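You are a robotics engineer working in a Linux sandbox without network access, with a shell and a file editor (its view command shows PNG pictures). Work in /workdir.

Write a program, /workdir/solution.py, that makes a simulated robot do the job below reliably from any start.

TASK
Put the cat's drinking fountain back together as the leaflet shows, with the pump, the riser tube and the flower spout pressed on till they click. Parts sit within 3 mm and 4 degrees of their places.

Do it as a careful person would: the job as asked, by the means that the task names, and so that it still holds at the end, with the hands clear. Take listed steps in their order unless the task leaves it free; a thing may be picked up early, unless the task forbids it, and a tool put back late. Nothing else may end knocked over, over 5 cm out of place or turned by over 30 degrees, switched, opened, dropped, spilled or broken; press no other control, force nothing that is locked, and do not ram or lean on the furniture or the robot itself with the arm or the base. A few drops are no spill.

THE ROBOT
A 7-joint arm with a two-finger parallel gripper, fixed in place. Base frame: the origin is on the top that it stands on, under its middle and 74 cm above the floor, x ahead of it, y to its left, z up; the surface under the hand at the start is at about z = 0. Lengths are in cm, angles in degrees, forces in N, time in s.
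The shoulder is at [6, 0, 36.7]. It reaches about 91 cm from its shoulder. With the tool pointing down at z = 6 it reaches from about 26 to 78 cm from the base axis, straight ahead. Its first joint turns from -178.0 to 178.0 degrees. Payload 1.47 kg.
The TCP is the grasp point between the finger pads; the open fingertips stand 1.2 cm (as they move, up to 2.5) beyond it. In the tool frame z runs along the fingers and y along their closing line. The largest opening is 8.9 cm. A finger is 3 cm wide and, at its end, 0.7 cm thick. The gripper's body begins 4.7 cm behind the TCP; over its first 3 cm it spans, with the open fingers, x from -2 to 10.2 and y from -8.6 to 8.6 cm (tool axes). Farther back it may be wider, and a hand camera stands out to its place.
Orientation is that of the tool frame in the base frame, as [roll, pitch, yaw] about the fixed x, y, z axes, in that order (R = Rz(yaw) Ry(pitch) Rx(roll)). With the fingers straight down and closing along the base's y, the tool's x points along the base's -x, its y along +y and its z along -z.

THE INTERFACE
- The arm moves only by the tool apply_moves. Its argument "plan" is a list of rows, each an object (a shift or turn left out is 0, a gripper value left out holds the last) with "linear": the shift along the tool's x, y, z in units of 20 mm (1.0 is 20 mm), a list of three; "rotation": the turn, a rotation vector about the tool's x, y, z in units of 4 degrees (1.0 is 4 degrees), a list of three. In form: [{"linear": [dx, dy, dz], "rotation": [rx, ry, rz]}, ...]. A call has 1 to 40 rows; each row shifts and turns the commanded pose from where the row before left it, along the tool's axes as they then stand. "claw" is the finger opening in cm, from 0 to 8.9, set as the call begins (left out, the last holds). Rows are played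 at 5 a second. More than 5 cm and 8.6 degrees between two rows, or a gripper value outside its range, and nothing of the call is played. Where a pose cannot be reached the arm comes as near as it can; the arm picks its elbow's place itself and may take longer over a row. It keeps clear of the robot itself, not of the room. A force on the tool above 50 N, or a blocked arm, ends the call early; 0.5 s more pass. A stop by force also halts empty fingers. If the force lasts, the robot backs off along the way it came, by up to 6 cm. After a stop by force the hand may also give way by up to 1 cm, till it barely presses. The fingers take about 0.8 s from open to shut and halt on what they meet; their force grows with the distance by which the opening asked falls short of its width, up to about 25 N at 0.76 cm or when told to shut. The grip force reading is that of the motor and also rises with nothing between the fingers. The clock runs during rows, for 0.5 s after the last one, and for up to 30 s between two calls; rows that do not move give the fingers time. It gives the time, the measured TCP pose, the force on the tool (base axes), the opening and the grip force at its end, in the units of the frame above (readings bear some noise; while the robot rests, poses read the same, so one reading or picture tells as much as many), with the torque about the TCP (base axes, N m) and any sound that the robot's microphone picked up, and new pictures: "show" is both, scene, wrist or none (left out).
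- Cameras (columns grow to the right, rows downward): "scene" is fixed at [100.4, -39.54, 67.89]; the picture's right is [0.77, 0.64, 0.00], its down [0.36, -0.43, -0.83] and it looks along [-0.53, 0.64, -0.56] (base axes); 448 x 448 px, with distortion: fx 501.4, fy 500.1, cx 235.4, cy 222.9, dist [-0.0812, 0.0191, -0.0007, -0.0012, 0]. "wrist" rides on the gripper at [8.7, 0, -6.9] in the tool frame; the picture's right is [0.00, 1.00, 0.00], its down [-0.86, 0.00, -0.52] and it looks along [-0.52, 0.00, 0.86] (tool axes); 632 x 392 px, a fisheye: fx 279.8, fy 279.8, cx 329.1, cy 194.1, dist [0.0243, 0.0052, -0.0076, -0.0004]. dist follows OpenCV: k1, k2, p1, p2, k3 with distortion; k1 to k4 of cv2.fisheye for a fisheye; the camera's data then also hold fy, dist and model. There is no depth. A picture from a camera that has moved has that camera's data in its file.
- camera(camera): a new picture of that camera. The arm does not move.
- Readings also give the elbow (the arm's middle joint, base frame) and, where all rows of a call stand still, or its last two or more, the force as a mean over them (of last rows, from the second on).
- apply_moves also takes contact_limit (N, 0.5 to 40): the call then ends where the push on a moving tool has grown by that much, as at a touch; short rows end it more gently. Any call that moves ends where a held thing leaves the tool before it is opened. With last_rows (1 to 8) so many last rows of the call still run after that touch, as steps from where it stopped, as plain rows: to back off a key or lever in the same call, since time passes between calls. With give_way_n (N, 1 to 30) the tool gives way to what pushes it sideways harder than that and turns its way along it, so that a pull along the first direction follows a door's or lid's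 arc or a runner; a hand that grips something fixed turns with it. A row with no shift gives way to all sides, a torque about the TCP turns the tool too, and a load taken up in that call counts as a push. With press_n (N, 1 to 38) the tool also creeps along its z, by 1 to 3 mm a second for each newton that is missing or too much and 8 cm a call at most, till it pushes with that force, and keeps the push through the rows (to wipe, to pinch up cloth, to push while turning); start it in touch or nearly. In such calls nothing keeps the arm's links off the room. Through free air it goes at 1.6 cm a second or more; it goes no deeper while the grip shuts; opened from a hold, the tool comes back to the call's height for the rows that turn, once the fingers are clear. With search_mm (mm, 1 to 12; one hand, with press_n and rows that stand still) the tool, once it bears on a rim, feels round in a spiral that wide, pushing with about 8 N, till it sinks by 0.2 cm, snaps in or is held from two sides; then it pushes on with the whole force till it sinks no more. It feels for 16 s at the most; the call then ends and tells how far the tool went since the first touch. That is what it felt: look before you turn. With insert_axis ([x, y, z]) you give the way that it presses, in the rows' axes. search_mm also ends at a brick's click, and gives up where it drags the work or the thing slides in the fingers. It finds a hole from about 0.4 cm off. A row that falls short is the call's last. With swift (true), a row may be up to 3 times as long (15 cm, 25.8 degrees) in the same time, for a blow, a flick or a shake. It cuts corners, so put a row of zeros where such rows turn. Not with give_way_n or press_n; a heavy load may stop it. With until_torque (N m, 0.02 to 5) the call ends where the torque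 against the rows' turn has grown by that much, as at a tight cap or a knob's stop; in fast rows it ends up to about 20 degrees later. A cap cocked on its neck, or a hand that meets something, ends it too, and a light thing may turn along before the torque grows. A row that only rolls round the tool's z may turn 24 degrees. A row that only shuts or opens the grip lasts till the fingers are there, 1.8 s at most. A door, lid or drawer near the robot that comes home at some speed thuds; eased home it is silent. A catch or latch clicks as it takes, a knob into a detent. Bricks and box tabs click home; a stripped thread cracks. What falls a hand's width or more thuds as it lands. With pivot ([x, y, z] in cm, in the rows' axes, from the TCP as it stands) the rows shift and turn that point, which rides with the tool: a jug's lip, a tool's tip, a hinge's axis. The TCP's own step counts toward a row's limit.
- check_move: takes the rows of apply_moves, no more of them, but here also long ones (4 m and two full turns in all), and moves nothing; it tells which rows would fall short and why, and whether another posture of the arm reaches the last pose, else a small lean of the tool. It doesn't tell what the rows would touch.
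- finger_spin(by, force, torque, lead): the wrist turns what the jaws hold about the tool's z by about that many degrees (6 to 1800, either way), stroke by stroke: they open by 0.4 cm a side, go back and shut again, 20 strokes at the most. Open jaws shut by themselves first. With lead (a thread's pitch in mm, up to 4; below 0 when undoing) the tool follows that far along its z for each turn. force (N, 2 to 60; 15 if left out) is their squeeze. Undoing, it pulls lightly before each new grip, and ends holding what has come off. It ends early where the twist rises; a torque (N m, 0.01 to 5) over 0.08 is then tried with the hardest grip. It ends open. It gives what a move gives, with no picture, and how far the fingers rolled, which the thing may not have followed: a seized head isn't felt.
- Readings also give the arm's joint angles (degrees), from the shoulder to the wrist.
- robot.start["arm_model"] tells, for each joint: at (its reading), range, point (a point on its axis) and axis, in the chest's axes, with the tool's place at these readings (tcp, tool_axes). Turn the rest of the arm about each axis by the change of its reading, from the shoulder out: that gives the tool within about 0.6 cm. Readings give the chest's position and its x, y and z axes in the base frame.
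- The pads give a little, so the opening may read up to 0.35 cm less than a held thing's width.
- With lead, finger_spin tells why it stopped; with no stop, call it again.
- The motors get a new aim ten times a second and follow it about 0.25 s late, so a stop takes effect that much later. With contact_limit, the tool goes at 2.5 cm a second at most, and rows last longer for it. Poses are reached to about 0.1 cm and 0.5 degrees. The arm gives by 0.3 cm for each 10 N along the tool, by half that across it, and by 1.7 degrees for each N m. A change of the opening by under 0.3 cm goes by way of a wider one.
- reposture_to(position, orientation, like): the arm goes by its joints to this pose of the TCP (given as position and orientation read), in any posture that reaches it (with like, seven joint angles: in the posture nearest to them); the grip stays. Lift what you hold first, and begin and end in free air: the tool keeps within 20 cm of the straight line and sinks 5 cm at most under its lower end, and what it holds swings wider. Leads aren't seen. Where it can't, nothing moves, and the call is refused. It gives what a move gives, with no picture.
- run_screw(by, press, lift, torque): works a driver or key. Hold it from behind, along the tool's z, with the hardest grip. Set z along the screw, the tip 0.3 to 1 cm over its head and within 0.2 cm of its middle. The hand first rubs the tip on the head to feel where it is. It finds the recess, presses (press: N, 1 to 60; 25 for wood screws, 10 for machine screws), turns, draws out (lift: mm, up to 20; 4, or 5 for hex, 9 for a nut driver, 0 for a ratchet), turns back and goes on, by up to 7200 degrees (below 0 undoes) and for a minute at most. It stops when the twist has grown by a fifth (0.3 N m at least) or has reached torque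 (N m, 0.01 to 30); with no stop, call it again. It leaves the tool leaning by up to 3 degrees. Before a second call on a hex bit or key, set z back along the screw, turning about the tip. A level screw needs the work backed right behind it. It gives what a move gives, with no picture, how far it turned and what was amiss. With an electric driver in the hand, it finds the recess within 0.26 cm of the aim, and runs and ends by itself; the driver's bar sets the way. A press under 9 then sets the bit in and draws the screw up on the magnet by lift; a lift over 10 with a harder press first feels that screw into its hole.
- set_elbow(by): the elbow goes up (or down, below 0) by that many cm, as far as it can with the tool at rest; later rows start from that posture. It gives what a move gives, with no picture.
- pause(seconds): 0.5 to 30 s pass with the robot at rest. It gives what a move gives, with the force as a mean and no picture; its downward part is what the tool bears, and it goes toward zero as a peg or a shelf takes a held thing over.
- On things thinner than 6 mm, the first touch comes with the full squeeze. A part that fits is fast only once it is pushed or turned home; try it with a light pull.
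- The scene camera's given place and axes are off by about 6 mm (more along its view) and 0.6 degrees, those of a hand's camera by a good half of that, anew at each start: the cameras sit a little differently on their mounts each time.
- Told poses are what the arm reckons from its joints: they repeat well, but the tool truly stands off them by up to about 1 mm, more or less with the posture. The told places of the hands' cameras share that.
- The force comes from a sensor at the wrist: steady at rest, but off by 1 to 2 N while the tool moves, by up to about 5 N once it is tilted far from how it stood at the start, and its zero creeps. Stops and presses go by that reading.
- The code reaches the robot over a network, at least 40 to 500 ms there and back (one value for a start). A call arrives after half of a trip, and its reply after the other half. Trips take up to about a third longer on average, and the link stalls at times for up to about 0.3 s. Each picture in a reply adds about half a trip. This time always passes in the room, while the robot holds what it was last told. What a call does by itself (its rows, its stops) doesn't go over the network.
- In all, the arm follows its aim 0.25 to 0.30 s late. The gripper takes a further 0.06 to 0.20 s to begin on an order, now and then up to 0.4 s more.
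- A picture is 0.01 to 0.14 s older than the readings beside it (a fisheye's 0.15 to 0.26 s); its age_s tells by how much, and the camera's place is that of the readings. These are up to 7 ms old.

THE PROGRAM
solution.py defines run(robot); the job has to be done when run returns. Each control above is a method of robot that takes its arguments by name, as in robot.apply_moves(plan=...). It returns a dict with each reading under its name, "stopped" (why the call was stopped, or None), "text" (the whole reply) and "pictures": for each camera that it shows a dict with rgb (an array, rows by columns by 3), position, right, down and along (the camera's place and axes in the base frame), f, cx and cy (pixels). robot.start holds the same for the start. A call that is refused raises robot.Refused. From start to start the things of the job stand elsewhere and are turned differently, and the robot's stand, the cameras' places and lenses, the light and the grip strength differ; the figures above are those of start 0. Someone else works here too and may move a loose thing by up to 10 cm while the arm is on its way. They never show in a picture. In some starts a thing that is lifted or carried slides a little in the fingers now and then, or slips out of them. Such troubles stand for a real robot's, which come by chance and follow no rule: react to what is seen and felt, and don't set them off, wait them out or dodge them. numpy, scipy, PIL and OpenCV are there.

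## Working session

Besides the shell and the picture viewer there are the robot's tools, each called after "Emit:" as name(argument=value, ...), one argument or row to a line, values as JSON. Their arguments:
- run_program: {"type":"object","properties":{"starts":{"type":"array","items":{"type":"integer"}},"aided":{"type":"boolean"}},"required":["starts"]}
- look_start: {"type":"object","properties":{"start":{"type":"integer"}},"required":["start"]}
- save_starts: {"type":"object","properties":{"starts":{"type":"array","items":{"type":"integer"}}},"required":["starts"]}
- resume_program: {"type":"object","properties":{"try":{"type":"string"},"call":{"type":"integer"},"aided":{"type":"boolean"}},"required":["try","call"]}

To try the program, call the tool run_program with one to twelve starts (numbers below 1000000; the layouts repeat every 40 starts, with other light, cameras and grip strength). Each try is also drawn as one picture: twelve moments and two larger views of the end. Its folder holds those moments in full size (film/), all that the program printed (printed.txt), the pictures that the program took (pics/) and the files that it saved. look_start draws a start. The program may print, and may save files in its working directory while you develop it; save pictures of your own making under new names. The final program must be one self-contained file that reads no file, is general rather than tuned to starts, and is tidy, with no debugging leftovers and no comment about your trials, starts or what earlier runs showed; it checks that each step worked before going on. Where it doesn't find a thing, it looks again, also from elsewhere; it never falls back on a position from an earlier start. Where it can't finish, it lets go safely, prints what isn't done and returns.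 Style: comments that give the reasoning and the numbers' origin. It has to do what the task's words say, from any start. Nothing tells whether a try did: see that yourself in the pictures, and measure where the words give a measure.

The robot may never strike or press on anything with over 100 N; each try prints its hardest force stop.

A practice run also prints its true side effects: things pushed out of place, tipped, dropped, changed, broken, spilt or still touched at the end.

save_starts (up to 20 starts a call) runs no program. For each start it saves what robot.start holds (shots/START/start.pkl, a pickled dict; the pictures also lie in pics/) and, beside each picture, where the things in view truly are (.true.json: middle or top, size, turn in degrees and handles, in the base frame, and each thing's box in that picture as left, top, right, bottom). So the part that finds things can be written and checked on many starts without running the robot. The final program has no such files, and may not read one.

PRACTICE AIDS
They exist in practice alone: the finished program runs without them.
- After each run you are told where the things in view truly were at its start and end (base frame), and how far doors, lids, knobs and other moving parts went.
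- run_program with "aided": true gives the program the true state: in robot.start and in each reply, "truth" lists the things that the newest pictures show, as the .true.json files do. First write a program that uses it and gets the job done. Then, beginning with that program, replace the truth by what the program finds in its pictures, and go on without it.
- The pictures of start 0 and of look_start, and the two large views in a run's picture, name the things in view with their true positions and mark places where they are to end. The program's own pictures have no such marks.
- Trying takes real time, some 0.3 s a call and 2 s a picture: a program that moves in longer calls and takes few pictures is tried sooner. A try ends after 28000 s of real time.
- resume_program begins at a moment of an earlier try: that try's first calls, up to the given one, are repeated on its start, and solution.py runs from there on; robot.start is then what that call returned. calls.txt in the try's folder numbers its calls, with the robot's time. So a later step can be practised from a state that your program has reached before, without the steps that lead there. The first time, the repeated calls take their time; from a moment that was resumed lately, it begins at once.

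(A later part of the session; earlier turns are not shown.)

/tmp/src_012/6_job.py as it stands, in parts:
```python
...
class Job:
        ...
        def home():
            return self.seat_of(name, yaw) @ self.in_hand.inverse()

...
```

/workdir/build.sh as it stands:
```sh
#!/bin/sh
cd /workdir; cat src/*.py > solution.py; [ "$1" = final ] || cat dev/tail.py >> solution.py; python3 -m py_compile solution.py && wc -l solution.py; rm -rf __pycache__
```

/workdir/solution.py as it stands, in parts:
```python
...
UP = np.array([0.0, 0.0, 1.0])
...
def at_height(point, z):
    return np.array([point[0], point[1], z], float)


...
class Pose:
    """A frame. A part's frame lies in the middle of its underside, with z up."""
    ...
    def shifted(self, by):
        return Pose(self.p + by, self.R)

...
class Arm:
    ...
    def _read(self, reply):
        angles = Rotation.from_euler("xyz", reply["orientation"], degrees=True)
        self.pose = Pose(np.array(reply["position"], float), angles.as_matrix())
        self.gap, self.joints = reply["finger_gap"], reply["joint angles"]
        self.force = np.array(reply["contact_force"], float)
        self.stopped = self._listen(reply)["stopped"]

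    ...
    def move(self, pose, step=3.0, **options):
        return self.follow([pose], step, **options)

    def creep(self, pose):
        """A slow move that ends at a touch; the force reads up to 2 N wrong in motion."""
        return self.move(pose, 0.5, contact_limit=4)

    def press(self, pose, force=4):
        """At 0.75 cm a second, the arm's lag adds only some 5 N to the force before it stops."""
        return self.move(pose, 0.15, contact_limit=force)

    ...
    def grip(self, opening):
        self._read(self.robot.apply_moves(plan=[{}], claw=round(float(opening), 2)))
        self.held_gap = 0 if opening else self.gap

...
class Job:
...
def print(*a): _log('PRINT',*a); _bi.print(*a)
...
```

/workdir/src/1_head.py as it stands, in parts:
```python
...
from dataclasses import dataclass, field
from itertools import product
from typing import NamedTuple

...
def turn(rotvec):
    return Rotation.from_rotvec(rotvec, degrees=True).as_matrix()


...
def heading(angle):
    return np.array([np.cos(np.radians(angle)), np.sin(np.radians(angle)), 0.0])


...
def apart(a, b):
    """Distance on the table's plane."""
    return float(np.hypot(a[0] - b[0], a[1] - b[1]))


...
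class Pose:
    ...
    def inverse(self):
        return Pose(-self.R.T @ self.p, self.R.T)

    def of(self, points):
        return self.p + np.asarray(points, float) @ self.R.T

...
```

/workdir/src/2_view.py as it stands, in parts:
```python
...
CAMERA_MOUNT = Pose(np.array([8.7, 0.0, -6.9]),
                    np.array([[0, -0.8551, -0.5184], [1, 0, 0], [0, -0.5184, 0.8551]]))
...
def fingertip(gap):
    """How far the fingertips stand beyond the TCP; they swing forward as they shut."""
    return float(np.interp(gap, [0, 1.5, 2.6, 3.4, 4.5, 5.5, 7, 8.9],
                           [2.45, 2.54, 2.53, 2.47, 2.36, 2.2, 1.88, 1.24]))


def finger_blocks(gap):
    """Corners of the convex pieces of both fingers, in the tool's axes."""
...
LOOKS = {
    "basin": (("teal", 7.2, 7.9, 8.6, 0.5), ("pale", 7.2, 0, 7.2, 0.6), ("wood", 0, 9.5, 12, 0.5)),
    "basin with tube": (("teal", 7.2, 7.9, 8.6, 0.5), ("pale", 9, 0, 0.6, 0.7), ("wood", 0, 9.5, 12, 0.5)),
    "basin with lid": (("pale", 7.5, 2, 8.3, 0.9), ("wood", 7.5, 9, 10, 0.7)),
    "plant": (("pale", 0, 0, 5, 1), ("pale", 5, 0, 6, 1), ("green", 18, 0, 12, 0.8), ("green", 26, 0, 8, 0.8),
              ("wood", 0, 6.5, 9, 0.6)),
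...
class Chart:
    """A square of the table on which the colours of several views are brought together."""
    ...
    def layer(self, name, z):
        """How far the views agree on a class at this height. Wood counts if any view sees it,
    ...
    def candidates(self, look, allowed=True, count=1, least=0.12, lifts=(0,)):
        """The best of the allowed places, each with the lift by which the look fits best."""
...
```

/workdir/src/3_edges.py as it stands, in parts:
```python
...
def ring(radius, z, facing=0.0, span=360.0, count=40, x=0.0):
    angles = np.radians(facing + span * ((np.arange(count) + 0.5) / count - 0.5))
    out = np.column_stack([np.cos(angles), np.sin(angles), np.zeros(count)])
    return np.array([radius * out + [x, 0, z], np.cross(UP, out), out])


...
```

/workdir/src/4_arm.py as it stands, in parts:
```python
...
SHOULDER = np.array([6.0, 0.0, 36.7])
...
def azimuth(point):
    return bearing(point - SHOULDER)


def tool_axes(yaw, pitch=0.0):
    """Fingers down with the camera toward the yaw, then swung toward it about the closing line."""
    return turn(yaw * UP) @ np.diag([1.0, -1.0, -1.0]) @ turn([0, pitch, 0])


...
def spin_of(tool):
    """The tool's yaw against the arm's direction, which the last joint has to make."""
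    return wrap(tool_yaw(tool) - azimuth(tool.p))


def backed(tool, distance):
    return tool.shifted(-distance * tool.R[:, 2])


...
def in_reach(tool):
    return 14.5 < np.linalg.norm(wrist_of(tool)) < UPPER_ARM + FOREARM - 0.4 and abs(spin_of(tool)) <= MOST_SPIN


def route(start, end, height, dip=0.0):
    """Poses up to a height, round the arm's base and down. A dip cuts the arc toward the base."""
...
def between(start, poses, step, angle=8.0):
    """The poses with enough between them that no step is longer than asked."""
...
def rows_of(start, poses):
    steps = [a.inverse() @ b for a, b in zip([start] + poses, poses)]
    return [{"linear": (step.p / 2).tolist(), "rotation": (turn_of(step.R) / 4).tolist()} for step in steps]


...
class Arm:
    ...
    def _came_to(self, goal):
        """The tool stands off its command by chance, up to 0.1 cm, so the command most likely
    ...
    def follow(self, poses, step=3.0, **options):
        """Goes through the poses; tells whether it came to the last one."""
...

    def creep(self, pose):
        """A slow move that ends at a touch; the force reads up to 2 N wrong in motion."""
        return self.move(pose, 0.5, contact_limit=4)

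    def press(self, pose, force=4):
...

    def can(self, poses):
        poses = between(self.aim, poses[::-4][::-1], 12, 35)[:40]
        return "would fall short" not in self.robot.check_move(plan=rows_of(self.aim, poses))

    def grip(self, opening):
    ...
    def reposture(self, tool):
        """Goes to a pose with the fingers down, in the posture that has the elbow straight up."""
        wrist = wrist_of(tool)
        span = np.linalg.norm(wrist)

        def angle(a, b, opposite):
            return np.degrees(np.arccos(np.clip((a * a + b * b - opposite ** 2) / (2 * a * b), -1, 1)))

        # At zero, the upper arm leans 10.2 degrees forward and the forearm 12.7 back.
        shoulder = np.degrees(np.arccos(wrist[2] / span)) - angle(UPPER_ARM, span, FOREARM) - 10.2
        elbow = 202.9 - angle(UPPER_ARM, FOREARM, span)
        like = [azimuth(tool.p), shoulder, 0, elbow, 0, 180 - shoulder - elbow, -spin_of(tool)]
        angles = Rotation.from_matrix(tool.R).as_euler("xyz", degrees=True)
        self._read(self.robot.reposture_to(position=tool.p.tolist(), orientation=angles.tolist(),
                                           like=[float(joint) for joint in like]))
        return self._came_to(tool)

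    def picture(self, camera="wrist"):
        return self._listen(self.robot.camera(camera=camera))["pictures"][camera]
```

Emit:
resume_program(
  try="017_start20",
  call=211,
  aided=true,
)

```text
start 20: the program ran to its end; ended at 428 s after 29 calls; force stops 0; side effects: none; picture: runs/020_start20/film.png
truly, at the start (base frame, cm): fountain basin middle [45.7, -27.7, 3.6], turned 180.0 degrees; foam block middle [47.7, -5.0, 1.4], turned -122.0 degrees; filter carrier middle [75.5, -33.2, 1.0], turned -153.0 degrees; carbon filter middle [6.5, -34.1, 1.2], turned -167.0 degrees; steel drinking lid middle [24.5, -35.5, 1.4], turned 180.0 degrees; cordless pump middle [39.7, -2.4, 2.0], turned 34.0 degrees; riser tube middle [47.9, -44.5, 3.5], turned 23.0 degrees; flower spout middle [37.9, -43.8, 1.4], turned -23.0 degrees
truly, at the end (base frame, cm): fountain basin middle [45.7, -27.6, 3.6], turned 180.0 degrees; foam block middle [42.3, -27.6, 2.0], turned 180.0 degrees; filter carrier middle [75.5, -33.2, 1.0], turned -153.0 degrees; carbon filter middle [6.5, -34.1, 1.2], turned -167.0 degrees; steel drinking lid middle [24.5, -35.5, 1.4], turned 180.0 degrees; cordless pump middle [45.7, -27.6, 2.6], turned 0.0 degrees; riser tube middle [45.7, -27.6, 7.1], turned -101.0 degrees; flower spout middle [37.9, -43.8, 1.4], turned -23.0 degrees; leaflet middle [49.1, -58.4, 13.3], turned -179.0 degrees
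pushed -1 [ 45.68 -27.66  13.09] [-0.7 -0.1  0.9] 0.0
up -1 [ 45.65 -27.55  13.49] [-0.8 -0.3  0.4] 0.0
gripped -1 [ 45.62 -27.53   9.68] [-0.6 -0.3  0.3] 1.61
pulled -1 [ 45.63 -27.56  10.27] [-0.7 -0.1 -0.2] 1.61
pressed -1 [ 45.68 -27.57   9.7 ] [-0.4 -0.1  0.9] 1.61
open -1 [ 45.63 -27.46   9.7 ] [-0.6  0.2  0.5] 2.44
gripped -1 [ 45.64 -27.48   9.71] [-0.5 -0.3  0.7] 1.61
pressed -1 [ 45.65 -27.5    9.7 ] [-0.8 -0.1  0.9] 1.61
open -1 [ 45.64 -27.5    9.71] [-0.6  0.1  0.4] 2.48
gripped -1 [ 45.64 -27.5    9.7 ] [-0.3  0.2  0.4] 1.61
pressed -1 [ 45.63 -27.5    9.7 ] [-1.3  0.3  0.7] 1.61
open -1 [ 45.64 -27.51   9.69] [-0.9  0.1  0.4] 2.44
gripped -1 [ 45.64 -27.5    9.69] [-0.9  0.1  0.2] 1.61
pressed -1 [ 45.63 -27.51   9.69] [-1.1  0.1  0.7] 1.61
open -1 [ 45.63 -27.51   9.69] [-0.8  0.3  0.2] 2.44
gripped -1 [ 45.64 -27.51   9.69] [-0.7  0.2  0.2] 1.61
pressed -1 [ 45.63 -27.53   9.68] [-1.5  0.2  0.6] 1.61
open -1 [ 45.65 -27.53   9.68] [-0.7  0.   0. ] 2.44
gripped -1 [ 45.64 -27.52   9.67] [-1.  -0.3  0. ] 1.61
pressed -1 [ 45.65 -27.53   9.67] [-1.1 -0.1  0.5] 1.61
open -1 [ 45.65 -27.53   9.67] [-0.6 -0.2  0.1] 2.44
gripped -1 [ 45.65 -27.53   9.67] [-0.8 -0.1  0.1] 1.61
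pressed -1 [ 45.64 -27.54   9.67] [-1.   0.3  0.5] 1.61
open -1 [ 45.65 -27.54   9.66] [-0.6  0.1  0.1] 2.44
```

```bash
cd /workdir && ./build.sh && cat >> solution.py <<'E'
def _run(robot):
    job=Job(robot); arm=job.arm; top=arm.pose
    def say(w): _bi.print(w,arm.clicks,arm.pose.p[2],end='; ')
    arm.grip(0)
    for f in (6,8,12):
        arm.press(top.shifted(-1*UP),f); say('press%d'%f)
        if arm.clicks>=0: break
    for k in range(2):
      for up,f in ((.3,4),(.6,4),(1.5,4),(1.5,3),(1.5,6),(1.5,8)):
        arm.move(top.shifted(up*UP),.1); say('\nup%.1f'%up); arm.press(top.shifted(-1*UP),f); say('press%d'%f); arm.grip(2.5); say('open'); arm.grip(0); say('grip')
E
```

```text
1268 solution.py
```

Emit:
resume_program(
  try="017_start20",
  call=211,
  aided=true,
)

```text
start 20: the program ran to its end; ended at 497 s after 52 calls; force stops 0; side effects: cf riser is still touched; picture: runs/021_start20/film.png
truly, at the start (base frame, cm): fountain basin middle [45.7, -27.7, 3.6], turned 180.0 degrees; foam block middle [47.7, -5.0, 1.4], turned -122.0 degrees; filter carrier middle [75.5, -33.2, 1.0], turned -153.0 degrees; carbon filter middle [6.5, -34.1, 1.2], turned -167.0 degrees; steel drinking lid middle [24.5, -35.5, 1.4], turned 180.0 degrees; cordless pump middle [39.7, -2.4, 2.0], turned 34.0 degrees; riser tube middle [47.9, -44.5, 3.5], turned 23.0 degrees; flower spout middle [37.9, -43.8, 1.4], turned -23.0 degrees
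truly, at the end (base frame, cm): fountain basin middle [45.7, -27.6, 3.6], turned 180.0 degrees; foam block middle [42.3, -27.6, 2.0], turned 180.0 degrees; filter carrier middle [75.5, -33.2, 1.0], turned -153.0 degrees; carbon filter middle [6.5, -34.1, 1.2], turned -167.0 degrees; steel drinking lid middle [24.5, -35.5, 1.4], turned 180.0 degrees; cordless pump middle [45.6, -27.6, 2.6], turned 0.0 degrees; riser tube middle [45.6, -27.6, 7.1], turned -101.0 degrees; flower spout middle [37.9, -43.8, 1.4], turned -23.0 degrees; leaflet middle [49.1, -58.4, 13.3], turned -179.0 degrees
press6 -1 9.67; press8 -1 9.67; press12 -1 9.7; 
up0.3 -1 9.93; press4 -1 9.69; open -1 9.67; grip -1 9.68; 
up0.6 -1 10.27; press4 -1 9.67; open -1 9.66; grip -1 9.66; 
up1.5 -1 11.05; press4 -1 9.65; open -1 9.64; grip -1 9.64; 
up1.5 -1 11.26; press3 -1 9.74; open -1 9.74; grip -1 9.74; 
up1.5 -1 11.2; press6 -1 9.64; open -1 9.64; grip -1 9.64; 
up1.5 -1 11.2; press8 -1 10.09; open -1 10.18; grip -1 10.18; 
up0.3 -1 10.15; press4 -1 10.05; open -1 10.02; grip -1 10.02; 
up0.6 -1 10.24; press4 -1 10.02; open -1 10.01; grip -1 10.01; 
up1.5 -1 11.19; press4 -1 10.02; open -1 10.02; grip -1 10.02; 
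up1.5 -1 11.21; press3 -1 10.13; open -1 10.12; grip -1 10.12; 
up1.5 -1 11.21; press6 -1 9.99; open -1 9.98; grip -1 9.98; 
up1.5 -1 11.2; press8 -1 9.98; open -1 9.99; grip -1 9.99;
```

```bash
cd /workdir && ./build.sh && cat >> solution.py <<'E'
def _run(robot):
    job=Job(robot); arm=job.arm; top=arm.pose
    def say(w):
        t=robot.camera(camera='wrist')
        _bi.print(w,arm.clicks,arm.pose.p[2],arm.force,[(x['name'][-4:],x['foot_top_z'],x['tilt']) for x in t['truth'] if x['name'][-4:] in('pump','tube')])
    arm.grip(0); arm.move(top.shifted(3*UP),.3); say('up')
    arm.press(top.shifted(-1*UP),4); say('press')
    arm._read(robot.apply_moves(plan=[{}]*10,press_n=15)); arm.aim=arm.pose; say('press15')
    arm._read(robot.apply_moves(plan=[{}]*10,press_n=25)); arm.aim=arm.pose; say('press25')
    arm.grip(2.5); say('open'); arm.grip(0); arm.move(top.shifted(1*UP),.1); say('up')
E
grep -n -i -E "pop|snap" runs/007_start10/printed.txt | cut -c1-200 | head
```

```text
1268 solution.py
17:touch      29.5 [47.05, 8.54, 4.09] dp [-0.05  0.04 -0.  ] da [ 0.1  0.  -0. ] F [0.5, 0.3, -3.0] gap 3.4 24.5 ['heard: snap', "stopped in row 13: the force on the tool changed by as much as was as
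29:claw       41.4 [47.15, 8.52, 3.88] dp [ 0.05  0.02 -0.01] da [ 0.1 -0.1  0. ] F [0.1, 0.4, 0.2] gap 4.2 0.0 ['mean force: [0.02, 0.29, 0.17]', 'heard: pop']
72:touch      94.3 [47.09, 8.49, 9.61] dp [-0.01 -0.01 -0.  ] da [-0.1 -0.2  0.2] F [0.1, -0.2, -0.9] gap 1.56 24.2 ['heard: snap, snap', "stopped in row 14: the force on the tool changed by as much a
77:press      98.9 [47.21, 8.5, 9.59] dp [0.11 0.   0.  ] da [-0.  -0.3  0.2] F [-4.3, -1.0, 13.1] gap 1.56 25.1 ['mean force: [-4.95, -1.24, 13.15]', 'heard: pop']
126:touch      169.8 [47.14, 8.53, 7.15] dp [ 0.04  0.03 -0.  ] da [-0.   0.1  0.1] F [-0.4, 0.1, 0.5] gap 3.8 24.6 ['heard: snap', "stopped in row 14: the force on the tool changed by as much as was 
172:touch      225.0 [47.12, 8.49, 13.0] dp [ 0.02 -0.01 -0.  ] da [-0.3  0.   0. ] F [0.0, -1.5, -1.7] gap 4.48 24.8 ['heard: snap', "stopped in row 14: the force on the tool changed by as much as wa
175:press      227.4 [47.35, 8.55, 13.0] dp [0.25 0.05 0.  ] da [-0.1 -0.3  0. ] F [-1.6, -1.3, 7.6] gap 4.48 24.9 ['mean force: [-1.99, -1.23, 7.54]', 'heard: pop']
```

Emit:
resume_program(
  try="017_start20",
  call=211,
  aided=true,
)

```text
start 20: the program ran to its end; ended at 405 s after 14 calls; force stops 0; side effects: cf riser is still touched; picture: runs/022_start20/film.png
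truly, at the start (base frame, cm): fountain basin middle [45.7, -27.7, 3.6], turned 180.0 degrees; foam block middle [47.7, -5.0, 1.4], turned -122.0 degrees; filter carrier middle [75.5, -33.2, 1.0], turned -153.0 degrees; carbon filter middle [6.5, -34.1, 1.2], turned -167.0 degrees; steel drinking lid middle [24.5, -35.5, 1.4], turned 180.0 degrees; cordless pump middle [39.7, -2.4, 2.0], turned 34.0 degrees; riser tube middle [47.9, -44.5, 3.5], turned 23.0 degrees; flower spout middle [37.9, -43.8, 1.4], turned -23.0 degrees
truly, at the end (base frame, cm): fountain basin middle [45.7, -27.6, 3.6], turned 180.0 degrees; foam block middle [42.3, -27.6, 2.0], turned 180.0 degrees; filter carrier middle [75.5, -33.2, 1.0], turned -153.0 degrees; carbon filter middle [6.5, -34.1, 1.2], turned -167.0 degrees; steel drinking lid middle [24.5, -35.5, 1.4], turned 180.0 degrees; cordless pump middle [45.6, -27.6, 2.6], turned 0.0 degrees; riser tube middle [45.6, -27.5, 7.1], turned -101.0 degrees; flower spout middle [37.9, -43.8, 1.4], turned -23.0 degrees; leaflet middle [49.1, -58.4, 13.3], turned -179.0 degrees
up -1 12.67 [-0.7 -0.4 -0.5] [('pump', [3.6, 7.5], 0), ('tube', [6.6, 13.6], 0)]
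press -1 9.68 [-0.8 -0.5  0.7] [('pump', [0.6, 4.5], 0), ('tube', [3.6, 10.6], 0)]
press15 -1 9.68 [-2.9  1.  11.9] [('pump', [0.6, 4.5], 0), ('tube', [3.6, 10.6], 0)]
press25 -1 9.66 [-7.6  3.5 24.9] [('pump', [0.6, 4.5], 1), ('tube', [3.6, 10.6], 1)]
open -1 9.69 [-0.7  0.1  0.1] [('pump', [0.6, 4.5], 0), ('tube', [3.6, 10.6], 0)]
up -1 9.68 [ 1.5 -2.5  2.2] [('pump', [0.6, 4.5], 0), ('tube', [3.6, 10.6], 0)]
```

```bash
cd /workdir && grep -c heard runs/02[012]_*/log.txt; cut -c1-200 runs/022_start20/log.txt | grep -v pic; sed -n '15,30p;70,80p' runs/007_start10/printed.txt | cut -c1-150
```

```text
runs/020_start20/log.txt:0
runs/021_start20/log.txt:0
runs/022_start20/log.txt:0
  #1 apply 1 {'claw': 0.0} t 379.1 [45.65, -27.58, 9.67] F [-0.7, -0.1, 0.6] T [0.02, -0.11, -0.01] gap 1.61 J [-22, -15]
  #2 apply 12  t 382.4 [45.61, -27.61, 12.67] F [-0.7, -0.4, -0.5] T [0.06, -0.09, -0.01] gap 1.61 J [-25, -13]
  #4 apply 29 {'contact_limit': 4} t 388.6 [45.65, -27.65, 9.68] F [-0.8, -0.5, 0.7] T [0.06, -0.08, 0.0] gap 1.61 J [-22, -15] stopped in row 22: the force on the tool changed by as much as was asked
  #6 apply 10 {'press_n': 15} t 392.2 [45.73, -27.71, 9.68] F [-2.9, 1.0, 11.9] T [0.09, 0.02, -0.02] gap 1.61 J [-22, -15]
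  #8 apply 10 {'press_n': 25} t 395.8 [45.82, -27.77, 9.66] F [-7.6, 3.5, 24.9] T [0.13, 0.08, -0.03] gap 1.61 J [-22, -15]
  #10 apply 1 {'claw': 2.5} t 398.6 [45.8, -27.74, 9.69] F [-0.7, 0.1, 0.1] T [-0.02, -0.1, -0.01] gap 2.44 J [-22, -15]
  #12 apply 1 {'claw': 0.0} t 400.8 [45.8, -27.74, 9.69] F [-0.5, 0.0, 0.4] T [-0.01, -0.06, -0.01] gap 1.61 J [-22, -15]
  #13 apply 13  t 404.4 [45.67, -27.61, 9.68] F [1.5, -2.5, 2.2] T [-0.15, -0.19, 0.0] gap 1.61 J [-22, -15]
fine       25.9 [47.07, 8.47, 5.64] dp [-0.01 -0.04 -0.01] da [ 0.1  0.  -0. ] F [0.0, 0.1, -0.7] gap 3.4 25.0 []
   TRUTH pump ([47.1, 8.4, 4.1], 140.0, 0, [2.2, 6.1])
touch      29.5 [47.05, 8.54, 4.09] dp [-0.05  0.04 -0.  ] da [ 0.1  0.  -0. ] F [0.5, 0.3, -3.0] gap 3.4 24.5 ['heard: snap', "stopped in row 13: the
   dz 0.6199999999999997
   TRUTH pump ([47.1, 8.5, 2.6], 140.0, 0, [0.6, 4.5])
press      31.9 [47.06, 8.54, 4.09] dp [-0.04  0.04  0.  ] da [0.1 0.1 0. ] F [-5.4, 0.1, 8.2] gap 3.4 24.4 ['mean force: [-5.48, -0.01, 8.13]']
   dz 0.6199999999999997
press      34.2 [47.07, 8.54, 4.09] dp [-0.03  0.04  0.  ] da [ 0.1  0.2 -0. ] F [-7.4, -0.2, 13.4] gap 3.4 24.6 ['mean force: [-7.28, -0.26, 12.89]']
   dz 0.6199999999999997
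press      36.4 [47.07, 8.54, 4.08] dp [-0.03  0.04  0.  ] da [ 0.1  0.2 -0. ] F [-7.7, -1.3, 17.8] gap 3.4 24.4 ['mean force: [-8.99, -1.03, 18.89]']
   dz 0.6099999999999999
press      38.7 [47.11, 8.52, 3.89] dp [0.01 0.02 0.  ] da [0.1 0.1 0.1] F [-11.0, -1.8, 25.7] gap 3.4 24.5 ['mean force: [-10.23, -1.82, 24.24]']
   dz 0.41999999999999993
go         39.5 [47.11, 8.52, 3.89] dp [0.01 0.02 0.  ] da [0.1 0.1 0.1] F [-11.0, -1.7, 25.8] gap 3.4 24.7 ['mean force: [-11.03, -1.76, 25.77]']
claw       41.4 [47.15, 8.52, 3.88] dp [ 0.05  0.02 -0.01] da [ 0.1 -0.1  0. ] F [0.1, 0.4, 0.2] gap 4.2 0.0 ['mean force: [0.02, 0.29, 0.17]', 'heard
go         42.5 [47.09, 8.48, 8.87] dp [-0.01 -0.02 -1.02] da [ 0.1 -0.2 -0.1] F [0.3, 0.3, 0.1] gap 4.2 0.0 []
fine       90.5 [47.06, 8.48, 11.32] dp [-0.1  -0.02 -0.01] da [-0.1 -0.2  0.2] F [0.1, 0.2, -0.2] gap 1.56 24.7 []
   TRUTH tube ([47.1, 8.5, 8.8], -42.0, 0, [5.3, 12.3])
touch      94.3 [47.09, 8.49, 9.61] dp [-0.01 -0.01 -0.  ] da [-0.1 -0.2  0.2] F [0.1, -0.2, -0.9] gap 1.56 24.2 ['heard: snap, snap', "stopped in row
   dz 3.5709090909090904
   TRUTH tube ([47.1, 8.5, 7.1], -42.0, 0, [3.6, 10.6])
press      96.7 [47.1, 8.49, 9.6] dp [ 0.   -0.01  0.  ] da [-0.1 -0.2  0.2] F [-3.8, -1.0, 7.4] gap 1.56 25.0 ['mean force: [-3.95, -1.07, 7.81]']
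   dz 3.5609090909090906
press      98.9 [47.21, 8.5, 9.59] dp [0.11 0.   0.  ] da [-0.  -0.3  0.2] F [-4.3, -1.0, 13.1] gap 1.56 25.1 ['mean force: [-4.95, -1.24, 13.15]', 'h
   dz 3.550909090909091
press      101.2 [47.25, 8.49, 9.58] dp [ 0.15 -0.01  0.  ] da [-0.  -0.3  0.2] F [-7.1, -1.4, 20.1] gap 1.56 25.1 ['mean force: [-6.97, -1.38, 19.67]
   dz 3.540909090909091
```

```bash
cd /workdir && ./build.sh && cat >> solution.py <<'E'
def _run(robot):
    job=Job(robot); arm=job.arm; top=arm.pose
    def say(w): _bi.print(w,arm.clicks,arm.pose.p[2],arm.force)
    arm.move(top.shifted(5*UP),1.5); arm.grip(0); arm.held_gap=0
    over=Pose(at_height(top.p,10.6+2.45+.4),top.R); arm.move(over,.5)
    for f in (8,14,22):
        arm.press(over.shifted(-1.5*UP),f); say('top %d'%f); arm.move(over,.5); arm.move(over)
    arm.grip(2.4); low=Pose(at_height(top.p,3.55+2.53+.5),top.R); arm.creep(low); say('low')
    for f in (3,6,10):
        arm.press(low.shifted(-1.5*UP),f); say('pump %d'%f); arm.move(low,.5)
        if arm.clicks>=0: break
E
```

```text
1268 solution.py
```

Emit:
resume_program(
  try="017_start20",
  call=211,
  aided=true,
)

```text
start 20: the program ran to its end; ended at 410 s after 16 calls; force stops 0; side effects: none; picture: runs/023_start20/film.png
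truly, at the start (base frame, cm): fountain basin middle [45.7, -27.7, 3.6], turned 180.0 degrees; foam block middle [47.7, -5.0, 1.4], turned -122.0 degrees; filter carrier middle [75.5, -33.2, 1.0], turned -153.0 degrees; carbon filter middle [6.5, -34.1, 1.2], turned -167.0 degrees; steel drinking lid middle [24.5, -35.5, 1.4], turned 180.0 degrees; cordless pump middle [39.7, -2.4, 2.0], turned 34.0 degrees; riser tube middle [47.9, -44.5, 3.5], turned 23.0 degrees; flower spout middle [37.9, -43.8, 1.4], turned -23.0 degrees
truly, at the end (base frame, cm): fountain basin middle [45.7, -27.6, 3.6], turned 180.0 degrees; foam block middle [42.3, -27.6, 2.0], turned 180.0 degrees; filter carrier middle [75.5, -33.2, 1.0], turned -153.0 degrees; carbon filter middle [6.5, -34.1, 1.2], turned -167.0 degrees; steel drinking lid middle [24.5, -35.5, 1.4], turned 180.0 degrees; cordless pump middle [45.7, -27.6, 2.6], turned 0.0 degrees; riser tube middle [45.7, -27.6, 7.1], turned -101.0 degrees; flower spout middle [37.9, -43.8, 1.4], turned -23.0 degrees; leaflet middle [49.1, -58.4, 13.3], turned -179.0 degrees
top 8 -1 13.09 [-0.4 -0.2  0.8]
top 14 -1 13.09 [-0.7 -0.2  0.6]
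top 22 -1 13.12 [-0.7 -0.1  0.5]
low -1 6.5 [-0.3  0.1  0.4]
pump 3 0 6.2 [-1.2  0.4  1. ]
```

```bash
cd /workdir && ./build.sh && cat >> solution.py <<'E'
def _run(robot):
    job=Job(robot); arm=job.arm; top=arm.pose
    def say(w): _bi.print(w,arm.clicks,arm.pose.p,arm.force,end='; ')
    z={"linear":[0,0,.075]}
    arm._read(robot.apply_moves(plan=[z]*12+[{"linear":[0,0,.05]},{}],contact_limit=4,last_rows=2)); say('press')
    arm._read(robot.pause(seconds=1)); say('wait')
    arm.grip(2.5); say('open'); arm.aim=home=arm.pose
    def fix():
        arm.grip(2.4); arm.aim=arm.pose; low=Pose(at_height(home.p,6.6),top.R); arm.move(low,1); arm.press(low.shifted(-1.5*UP),3); say('fix'); arm.move(home,1)
    for d in ([0,0,-.02],[0,.02,0],[.02,0,0]):
        arm.grip(0); c=arm.clicks; F=[]; f0=arm.force
        for k in range(14):
            arm._read(robot.apply_moves(plan=[{"linear":d}])); F.append(round(float(np.linalg.norm(arm.force-f0)),1))
            if arm.clicks<c: break
        _bi.print('\n',d,F,arm.clicks,arm.pose.p-home.p)
        arm._read(robot.apply_moves(plan=[{"linear":(-np.array(d)*(k+1)).tolist()}])); fix()
E
```

```text
1268 solution.py
```

Emit:
resume_program(
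  try="017_start20",
  call=209,
  aided=true,
)

```text
start 20: the program ran to its end; ended at 445 s after 50 calls; force stops 0; side effects: none; picture: runs/024_start20/film.png
truly, at the start (base frame, cm): fountain basin middle [45.7, -27.7, 3.6], turned 180.0 degrees; foam block middle [47.7, -5.0, 1.4], turned -122.0 degrees; filter carrier middle [75.5, -33.2, 1.0], turned -153.0 degrees; carbon filter middle [6.5, -34.1, 1.2], turned -167.0 degrees; steel drinking lid middle [24.5, -35.5, 1.4], turned 180.0 degrees; cordless pump middle [39.7, -2.4, 2.0], turned 34.0 degrees; riser tube middle [47.9, -44.5, 3.5], turned 23.0 degrees; flower spout middle [37.9, -43.8, 1.4], turned -23.0 degrees
truly, at the end (base frame, cm): fountain basin middle [45.7, -27.6, 3.6], turned 180.0 degrees; foam block middle [42.3, -27.6, 2.0], turned 180.0 degrees; filter carrier middle [75.5, -33.2, 1.0], turned -153.0 degrees; carbon filter middle [6.5, -34.1, 1.2], turned -167.0 degrees; steel drinking lid middle [24.5, -35.5, 1.4], turned 180.0 degrees; cordless pump middle [45.7, -27.6, 2.6], turned 0.0 degrees; riser tube middle [45.7, -27.6, 7.1], turned -101.0 degrees; flower spout middle [37.9, -43.8, 1.4], turned -23.0 degrees; leaflet middle [49.1, -58.4, 13.3], turned -179.0 degrees
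press 0 [ 45.62 -27.58   9.57] [-0.9 -0.5  0.4]; wait 0 [ 45.62 -27.58   9.57] [-0.8 -0.3  0.5]; open 0 [ 45.62 -27.58   9.56] [-0.8  0.   0.5]; 
 [0, 0, -0.02] [0.2, 0.2, 0.6, 0.8, 0.9, 1.0, 1.0, 1.1, 0.9, 1.0, 1.0, 1.3, 1.0, 0.9] 0 [-0.01 -0.04  0.56]
fix 1 [ 45.67 -27.62   6.2 ] [-0.3 -0.4  1. ]; 
 [0, 0.02, 0] [0.1, 1.7, 2.8, 3.4, 3.4, 4.6, 4.6, 4.7, 3.5] 0 [-0.21 -0.16 -0.04]
fix 1 [ 45.57 -27.56   6.18] [-1.2 -0.1  1. ]; 
 [0.02, 0, 0] [0.2, 5.1, 4.9, 4.8, 5.4, 4.8] 0 [ 0.07 -0.09  0.04]
fix 1 [ 45.64 -27.62   6.18] [-0.8  0.3  1. ];
```

```bash
cd /workdir && grep -n -E "heard|#[123] " runs/024_start20/log.txt | cut -c1-260
```

```text
1:  #1 apply 14 {'contact_limit': 4, 'last_rows': 2} t 376.8 [45.62, -27.58, 9.57] F [-0.9, -0.5, 0.4] T [-0.03, -0.1, 0.01] gap 1.61 J [-22, -16] a touch in row 9; it went on from row 13 heard: snap, pop
2:  #2 pause 0 {'seconds': 1} t 378.8 [45.62, -27.58, 9.57] F [-0.8, -0.3, 0.5] T [-0.01, -0.1, 0.0] gap 1.61 J [-22, -16]
3:  #3 apply 1 {'claw': 2.5} t 380.2 [45.62, -27.58, 9.56] F [-0.8, 0.0, 0.5] T [0.0, -0.11, 0.0] gap 2.44 J [-22, -16]
22:  #22 apply 12 {'contact_limit': 3} t 404.3 [45.67, -27.62, 6.2] F [-0.3, -0.4, 1.0] T [-0.01, -0.06, 0.0] gap 2.37 J [-19, -18] heard: snap stopped in row 5: the force on the tool changed by as much as was asked; the commanded pose now lies on the ro
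33:  #33 apply 1  t 418.3 [45.41, -27.74, 9.52] F [1.3, 2.1, 0.7] T [0.16, -0.22, 0.02] gap 1.61 J [-22, -16] heard: pop
37:  #37 apply 13 {'contact_limit': 3} t 424.8 [45.57, -27.56, 6.18] F [-1.2, -0.1, 1.0] T [-0.03, -0.1, -0.01] gap 2.37 J [-19, -18] heard: snap stopped in row 5: the force on the tool changed by as much as was asked; the commanded pose now lies on the ro
45:  #45 apply 1  t 435.4 [45.69, -27.67, 9.6] F [-3.5, 1.2, 4.3] T [-0.02, 0.07, 0.0] gap 1.61 J [-22, -15] heard: pop
49:  #49 apply 13 {'contact_limit': 3} t 442.1 [45.64, -27.62, 6.18] F [-0.8, 0.3, 1.0] T [-0.03, -0.09, -0.01] gap 2.37 J [-19, -17] heard: snap stopped in row 5: the force on the tool changed by as much as was asked; the commanded pose now lies on the ro
```

```bash
cd /workdir && for n in pump foam tube carrier filter lid flower; do echo -n "$n: "; for d in runs/017_* runs/015_*; do grep -A4 "^> release" $d/log.txt | grep "fit $n 1" | sed -E 's/.*sup ([0-9.]+).*moved \[([^]]*)\] \[([^]]*)\].*/\1 \2 \3/' | awk '{printf "%.2f/%.2f/%.1f ", $1, sqrt($2*$2+$3*$3+$4*$4), sqrt($5*$5+$6*$6)}'; done; echo; done; grep -h -A5 "^> release" runs/017_*/log.txt | grep "fit basin" | awk '{print $2,$5}' | sort | awk '{a[$1]=a[$1]" "$2} END{for(k in a) print k, substr(a[k],1,60)}'
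```

```text
pump: 0.57/0.06/0.5 0.71/0.06/0.7 0.59/0.14/0.1 0.55/0.06/0.5 0.84/0.12/0.5 0.50/0.09/0.4 0.60/0.14/0.3 0.62/0.03/0.4 0.60/0.04/0.4 0.86/0.05/0.3 0.57/0.03/0.3 0.45/0.02/0.2 0.47/0.09/0.3 0.67/0.06/0.4 
foam: 0.52/0.22/0.5 0.52/0.10/0.6 0.38/0.09/0.5 0.40/0.08/0.3 0.66/0.18/0.5 0.46/0.16/0.3 0.52/0.08/0.2 0.48/0.03/0.3 0.52/0.14/0.9 0.52/0.15/0.2 0.52/0.07/0.8 0.50/0.13/0.5 0.52/0.21/0.2 0.56/0.06/0.1 
tube: 1.00/0.17/0.4 0.92/0.09/0.4 1.00/0.16/0.4 0.96/0.16/0.4 1.00/0.21/0.7 1.00/0.12/0.4 1.00/0.16/0.5 1.00/0.15/0.5 0.96/0.07/0.4 0.92/0.09/0.2 0.81/0.06/0.7 1.00/0.04/0.2 0.92/0.06/0.2 1.00/0.11/0.5 
carrier: 0.75/0.04/0.5 0.88/0.05/0.6 0.88/0.04/0.6 0.84/0.08/0.5 0.90/0.11/0.4 0.87/0.09/0.7 0.86/0.07/0.5 0.90/0.01/0.5 0.90/0.07/0.7 0.88/0.10/0.6 0.78/0.11/0.5 0.90/0.04/0.4 0.82/0.07/0.6 
filter: 0.32/0.07/0.9 0.63/0.10/0.1 0.60/0.08/0.4 0.70/0.12/1.6 0.65/0.09/0.2 0.72/0.11/0.4 0.72/0.08/0.4 0.74/0.15/0.6 0.77/0.12/0.1 0.63/0.17/0.7 0.51/0.08/0.1 
lid: 0.97/0.09/0.1 0.95/0.08/0.2 0.94/0.08/0.2 0.98/0.10/0.3 0.95/0.07/0.3 0.94/0.07/0.2 0.97/0.03/0.1 0.96/0.07/0.4 0.95/0.11/0.0 0.96/0.06/0.2 0.96/0.04/0.1 
flower: 1.00/0.10/0.6 1.00/0.13/0.4 1.00/0.07/1.1 1.00/0.17/0.6 1.00/0.07/1.3 1.00/0.12/0.5 1.00/0.06/0.6 1.00/0.13/0.4 1.00/0.18/0.6 1.00/0.07/0.6 1.00/0.03/0.8 
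basin+lid  0.83 0.85 0.85 0.86 0.88 0.88 0.88 0.94 0.97
basin  0.66 0.71 0.72 0.78 0.80 0.81 0.82 0.82 0.83 0.84 0.85 0.85
basin+tube  0.90 0.90 0.91 0.91 0.93 0.94 0.95 0.96 0.96 0.97 0.97 0.97
```

```bash
cd /workdir && rm -rf /tmp/src_017 && cp -r src /tmp/src_017 && cat > src/5_table.py <<'E'


# ---------------------------------------------------------------- the parts, and how to hold them

class Part(NamedTuple):
    rings: tuple           # its body, as rings round its axis: inner and outer radius, low and high end
    width: float = 0.0     # between the fingers
    tip: float = 0.0       # how high on it the fingertips stand, clear of any disc below
    seat: tuple = ()       # its place in the basin's frame
    entry: float = 0.0     # how far above its seat it first meets what guides it
    clicks: bool = False
    depth: float = 0.0     # for a box, its size along the fingers' width

    @property
    def radius(self):
        return max(outer for _, outer, _, _ in self.rings)

    @property
    def height(self):
        return max(high for _, _, _, high in self.rings)

    @property
    def middle(self):
        return self.height / 2 * UP

    @property
    def disc(self):
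        return self.radius > 5


# In the leaflet's order.
PARTS = {
    "pump": Part(((0, 2.6, 0, 2.95), (0, 0.45, 2.95, 3.9)), 3.4, 1.3, (0, 0, 0.6), 0.8, clicks=True, depth=4.0),
    "foam": Part(((0, 1.9, 0, 2.8),), 3.4, 1.4, (3.31, 0, 0.6), 3.0, depth=1.8),
    "tube": Part(((0, 1.05, 0, 0.3), (0, 0.8, 0.3, 6.2), (0, 0.57, 6.2, 7.0)), 1.56, 3.5, (0, 0, 3.6), 0.9, clicks=True),
    "carrier": Part(((0, 7.8, 0, 0.4), (7.4, 7.8, 0, 1.5), (0, 1.5, 0, 2.0)), 3.0, 0.65, (0, 0, 4.2), 6.4),
    "filter": Part(((0, 7.0, 0, 1.0), (0, 1.95, 0, 2.3)), 3.9, 1.25, (0, 0, 4.5), 6.1),
    "lid": Part(((0, 8.6, 0, 1.4), (0, 1.4, 0, 2.7)), 2.75, 1.75, (0, 0, 6.7), 3.9),
    "flower": Part(((0, 0.95, 0, 2.7), (0, 2.3, 1.45, 1.75)), 4.5, 0.5, (0, 0, 9.8), 0.8, clicks=True),
}
SHAPES = {"basin": Part(((0, 8.5, 0, 0.6), (7.4, 8.5, 0, 7.2))), **PARTS}
OPEN_BY = 2.0      # how much wider than a part the fingers come down
LOOK_FROM = 9.0    # from how far back the hand first looks at a part that it is to take
BITE = 1.0         # how far the fingertips reach past the point that they grip


def box_points(x, y, z, step=2.0):
    """Points on the faces of a box with these ranges."""
    ticks = [np.linspace(low, high, int(np.ceil((high - low) / step)) + 1) for low, high in (x, y, z)]
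    points = np.array(list(product(*ticks)))
    return points[((points == points.min(0)) | (points == points.max(0))).any(1)]


# Behind the fingers: the palm, the camera on its bracket, a box on the other side, and the wrist.
HAND = np.vstack([box_points((-2.5, 2.5), (-5.5, 5.5), (-9, -4.7)), box_points((2.5, 11.2), (-4, 4), (-10, -4.7)),
                  box_points((-5.4, -2.5), (-4, 4), (-12, -7), 3)]
                 + [ring(4.8, z, count=12)[0] for z in range(-26, -9, 3)])


@cache
def finger_points(gap):
    return np.vstack([(block + np.roll(block, shift, 0)) / 2 for block in finger_blocks(gap) for shift in (0, 1, 4)])


def hand_points(gap):
    return np.vstack([HAND, finger_points(gap)])


@cache
def part_points(name):
    part = SHAPES[name]
    points = [ring(radius, z, count=int(3 * radius) + 8)[0]
              for _, outer, low, high in part.rings[bool(part.depth):]
              for radius in np.arange(outer, 0, -2) for z in np.linspace(low, high, int(high - low) + 2)]
    if part.depth:
        points.append(box_points((-part.depth / 2, part.depth / 2), (-part.width / 2, part.width / 2),
                                 part.rings[0][2:], 1))
    return np.vstack(points)


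def resting(name, axes):
    """A part with these axes, with its middle over the origin and its lowest point on the table."""
    return Pose(-at_height(axes @ PARTS[name].middle, (part_points(name) @ axes[2]).min()), axes)


def stands(pose):
    """Whether a part is known to stand upright on the table."""
    return pose.tilt < 0.01 and abs(pose.p[2]) < 0.01


class Grasp(NamedTuple):
    tool: Pose             # in the part's frame
    width: float
    slack: float           # by how much the fingers may shut farther than the width
    direct: bool           # whether the part can go into the basin when held like this


def square_grasps(name, pose):
    """Grasps with the part's axis between the pads. A leaning hand reaches farther out and in and
    can stand up a part that lies, but it cannot go into the basin."""
    part = PARTS[name]
    for yaw, pitch in product(range(0, 360, 90 if part.depth else 15), range(-180, 180, 10)):
        across = bool(part.depth and yaw % 180)
        width, direct = part.depth if across else part.width, stands(pose) and not across and pitch == 0
        tip = 0.4 if part.depth and not direct else part.tip
        axes = tool_axes(yaw, pitch)
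        tool = Pose((tip + BITE) * UP - (fingertip(width) - BITE) * axes[:, 2], axes)
        if part.disc:
            tool = tool.shifted((tip - tool.of(finger_points(width))[:, 2].min()) * UP)
        yield Grasp(tool, width, 0.4, direct)


def rough_grasps(name, pose):
    """Grasps round a small part's middle however it lies, only good for getting it out of a corner."""
    part = PARTS[name]
    for yaw, pitch, ahead in product(range(0, 360, 15), (0, -20, 20), (0, -1, 1)):
        axes = pose.R.T @ tool_axes(yaw, pitch)
        points = (part_points(name) - part.middle) @ axes
        sides = points[np.abs(points[:, 0] - ahead) < 1.7, 1]
        width = round(np.ptp(sides), 1)
        if width + OPEN_BY <= 8.9:
            place = [ahead, sides.min() + width / 2, BITE - fingertip(width)]
            yield Grasp(Pose(part.middle + axes @ place, axes), width, width - 1, False)


def landing(name, grasp, pose):
    """How a part that lay in this pose is set down: as upright as the hand's room above the table allows."""
    closing = grasp.tool.R[:, 1]
    if abs(closing[2]) < 0.01 and grasp.slack < 0.5:
        for tilt in sorted(range(-100, 101, 10), key=abs):
            rest = resting(name, turn(tilt * closing))
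            tool = rest @ grasp.tool
            if tool.tilt > 115 and tool.of(HAND)[:, 2].min() > 0.7 and tool.of(finger_points(grasp.width))[:, 2].min() > 0.05:
                return rest
    return resting(name, pose.R)


# ---------------------------------------------------------------- room for the hand

# The plate of the robot's own stand, which overhangs the table: its lowest and highest corner.
STAND = np.array([[-13.5, -12.3, 7.0], [14.2, 21.7, 10.2]])


def distance_outside(beyond):
    """The signed distance to a shape, from how far a point lies beyond it along each axis."""
    return np.linalg.norm(np.maximum(beyond, 0), axis=-1) + np.minimum(beyond.max(-1), 0)


def off_ring(points, inner, outer, low, high):
    radius = np.hypot(points[:, 0], points[:, 1])
    return distance_outside(np.column_stack([np.maximum(radius - outer, inner - radius if inner else -99),
                                             np.maximum(points[:, 2] - high, low - points[:, 2])]))


class Table:
    """Where the things stand and where bare wood was seen. Whatever is neither (the leaflet,
    a plant, the wall) is taken to be tall."""
    REACH = 110

    def __init__(self):
        self.things, self.plant = {}, None
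        self.xy = np.moveaxis(np.indices((2 * self.REACH + 1,) * 2), 0, -1) - self.REACH
        self.bare = ((self.xy >= STAND[0, :2]) & (self.xy <= STAND[1, :2])).all(-1)
        self.room = np.zeros(self.bare.shape)

    def note(self, views):
        chart = Chart(views, (0, 0), self.REACH, 1.0)
        self.bare |= chart.layer("wood", 0)[0] > 0.5
        if self.plant is None:
            self.plant = next(iter(chart.candidates(LOOKS["plant"])), None)
        for name, pose in self.things.items():
            self.bare |= np.linalg.norm(self.xy - pose.p[:2], axis=-1) < SHAPES[name].radius + 1
        # Thin strips are shadows and ground hidden behind the parts.
        tall = binary_opening(~self.bare, np.ones((5, 5)), border_value=1)
        self.room = distance_transform_edt(~tall) - distance_transform_edt(tall)

    def block(self, point):
        """Something unseen stands here."""
        self.room = np.minimum(self.room, np.linalg.norm(self.xy - point[:2], axis=-1) - 3)

    def room_at(self, points):
        cells = np.clip(np.round(points[..., :2]).astype(int) + self.REACH, 0, 2 * self.REACH)
        return self.room[cells[..., 0], cells[..., 1]]

    def clearance(self, poses, body, but=None):
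        """The least distance from a body in these poses to anything but the table's top."""
        points = np.vstack([pose.of(body) for pose in poses])
        # The leaflet leans back by 0.5 cm for each cm of height, and the plant ends at 34 cm.
        gaps = [np.maximum(self.room_at(points) + 0.35 * points[:, 2], points[:, 2] - 34),
                distance_outside(np.maximum(STAND[0] - points, points - STAND[1]))]
        if self.plant is not None:
            # Its crown overhangs the wood by far: 15 cm in radius, and its place is unsure by 1.5.
            gaps.append(off_ring(points - self.plant, 0, 16.5, 19, 34))
        for name, pose in self.things.items():
            if name != but:
                own = pose.inverse().of(points)
                gaps += [off_ring(own, *shape) for shape in SHAPES[name].rings]
        return float(np.min(gaps))

    def ways(self, start, end, body):
        """Routes on which the body keeps 2 cm from everything, or as much as at its ends, the lowest
        first. After them come those that pass closer."""
        wanted = min(2.0, self.clearance([start, end], body)) - 0.2
        chord = (1 - np.cos(np.radians(azimuth(end.p) - azimuth(start.p)) / 2)) * apart(end.p, SHOULDER)
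        heights = [max(start.p[2], end.p[2]) + more for more in (0, 3, 6, 10, 15, 22)]
        if start.p[2] < end.p[2]:
            heights.insert(1, start.p[2])   # the way out from under something
        close = []
        for height, dip in product(heights, (chord, 0, chord + 12) if chord > 1 else (chord, 12)):
            poses = between(start, route(start, end, height, dip), 3)
            gap = self.clearance([start] + poses, body)
            if gap >= wanted:
                yield poses
            elif gap > min(wanted, 0) - 0.3:
                close.append((gap, poses))
        yield from (poses for _, poses in sorted(close, key=lambda entry: -round(entry[0], 1)))

    def viewpoints(self, point, distance):
        """Up to four poses of the hand in which its camera sees a point from very different sides."""
        options, chosen = [], []
        for pitch, spin in product((0, 30, 60), range(-135, 136, 45)):
            axes = tool_axes(azimuth(point) + spin, pitch)
            sight = axes @ CAMERA_MOUNT.R[:, 2]
            tool = Pose(point - distance * sight - axes @ CAMERA_MOUNT.p, axes)
            if in_reach(tool) and self.clearance([tool], hand_points(8.9)) > 2:
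                options.append((sight, tool))
        while options and len(chosen) < 4:
            # A leaning hand only pays where the upright one gives no new side.
            sight, tool = max(options, key=lambda option: option[1].tilt / 200 + min(
                [np.linalg.norm(option[0] - other) for other, _ in chosen], default=0))
            chosen.append((sight, tool))
            options = [option for option in options if option[0] @ sight < 0.95]
        return [tool for _, tool in chosen]

    def grasps(self, name, pose, kind=square_grasps):
        """The grasps of a kind that the hand has room for, each with its cost, the best first."""
        found = []
        for grasp in kind(name, pose):
            tool, fingers = pose @ grasp.tool, finger_points(grasp.width + OPEN_BY)
            if abs(tool.R[2, 1]) > 0.45 or tool.tilt < 115 or not (in_reach(tool) and in_reach(backed(tool, LOOK_FROM))):
                continue
            # The fingers stay above the table, and above whatever else a fallen part lies on.
            lift = max(0.25 - tool.of(finger_points(grasp.width))[:, 2].min(), 0)
            while not stands(pose) and lift < 1.5 and self.clearance([tool.shifted(lift * UP)], fingers, name) < 0.3:
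                lift += 0.2
            if lift * -tool.R[2, 2] > BITE - 0.2:
                continue
            tool = tool.shifted(lift * UP)
            grasp = grasp._replace(tool=pose.inverse() @ tool)
            approach = [backed(tool, back) for back in (0, 2, 4, 6, LOOK_FROM)]
            gap = min(self.clearance(approach, np.vstack([HAND, fingers]), name), tool.of(HAND)[:, 2].min() - 0.5)
            if gap >= 0.3:
                crowding = 3 * max(2.5 - gap, 0) + 0.5 * max(5 - self.room_at(approach[-1].of(HAND)).min(), 0)
                awkward = (180 - tool.tilt) / 10 + 10 * abs(tool.R[2, 1]) + abs(spin_of(tool)) / 100
                detour = 0 if grasp.direct else 8 + landing(name, grasp, pose).tilt / 3
                found.append((crowding + awkward + detour, grasp))
        return sorted(found, key=lambda entry: entry[0])

    def free_spots(self, name, near):
        """Places in easy reach with room all round for the part and the fingers, the nearest first.
        A part that may tip over gets room for its length."""
        spots = np.array([at_height(SHOULDER + radius * heading(angle), 0)
                          for radius in range(25, 66, 3) for angle in np.arange(-120, 120, 170 / radius)])
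        room = np.minimum(self.room_at(spots) - 2, distance_outside(np.maximum(STAND[0] - spots, spots - STAND[1])[:, :2]))
        for other, pose in self.things.items():
            room = np.minimum(room, np.linalg.norm((spots - pose.p)[:, :2], axis=1) - SHAPES[other].radius)
        if self.plant is not None:
            room = np.minimum(room, np.linalg.norm((spots - self.plant)[:, :2], axis=1) - 14)
        cramped = np.maximum(max(PARTS[name].radius + 2, 9) - room, 0)
        order = np.argsort(np.linalg.norm((spots - near)[:, :2], axis=1) + 12 * cramped)
        return [spots[k] for k in order if room[k] > PARTS[name].radius + 0.7]
E
python3 - <<'E'
import re
p='/workdir/src/1_head.py'; s=open(p).read()
s=s.replace("from itertools import product\n","from functools import cache\nfrom itertools import islice, product\n")
open(p,'w').write(s)
p='/workdir/src/4_arm.py'; s=open(p).read()
s=s.replace('''    def creep(self, pose):
        """A slow move that ends at a touch; the force reads up to 2 N wrong in motion."""
        return self.move(pose, 0.5, contact_limit=4)
''','''    def creep(self, *poses):
        """A slow move that ends at a touch. The force reads up to 2 N wrong in motion, and up to
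        5 N more as the tool tilts."""
        tilting = max(np.linalg.norm(pose.R[:, 2] - self.aim.R[:, 2]) for pose in poses)
        return self.follow(list(poses), 0.5, contact_limit=round(4 + 5 * min(tilting, 1), 1))
''')
s=s.replace('''    def can(self, poses):
        poses = between(self.aim, poses[::-4][::-1], 12, 35)[:40]
        return "would fall short" not in self.robot.check_move(plan=rows_of(self.aim, poses))
''','''    def feel_in(self):
        """The robot's own spiral search, for a part that sticks on a slope instead of sliding down it."""
        self._read(self.robot.apply_moves(plan=[{}] * 3, press_n=8, search_mm=3))
        self._came_to(self.pose)

    def can(self, poses):
        poses = poses[::-(len(poses) // 40 + 1)][::-1]
        return not poses or "would fall short" not in self.robot.check_move(plan=rows_of(self.aim, poses))["text"]
''')
s=s.replace('''        self._read(self.robot.reposture_to(position=tool.p.tolist(), orientation=angles.tolist(),
                                           like=[float(joint) for joint in like]))
        return self._came_to(tool)
''','''        try:
            self._read(self.robot.reposture_to(position=tool.p.tolist(), orientation=angles.tolist(),
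                                               like=[float(joint) for joint in like]))
        except self.robot.Refused:
            return False
        return self._came_to(tool)
''')
open(p,'w').write(s)
E
grep -n "check_move" -A2 dev/tail.py src/4_arm.py /tmp/src_017/4_arm.py | cut -c1-200; grep -m2 "check " runs/017_start19/log.txt
```

```text
dev/tail.py:21:            elif n=='check_move':
dev/tail.py-22-                _log('  #%d check'%_S['call'],r['text'][:260].replace('\n',' | '))
dev/tail.py-23-            else:
--
src/4_arm.py:147:        return not poses or "would fall short" not in self.robot.check_move(plan=rows_of(self.aim, poses))["text"]
src/4_arm.py-148-
src/4_arm.py-149-    def grip(self, opening):
--
/tmp/src_017/4_arm.py:140:        return "would fall short" not in self.robot.check_move(plan=rows_of(self.aim, poses))
/tmp/src_017/4_arm.py-141-
/tmp/src_017/4_arm.py-142-    def grip(self, opening):
  #23 check every row is in reach
  #43 check every row is in reach
```

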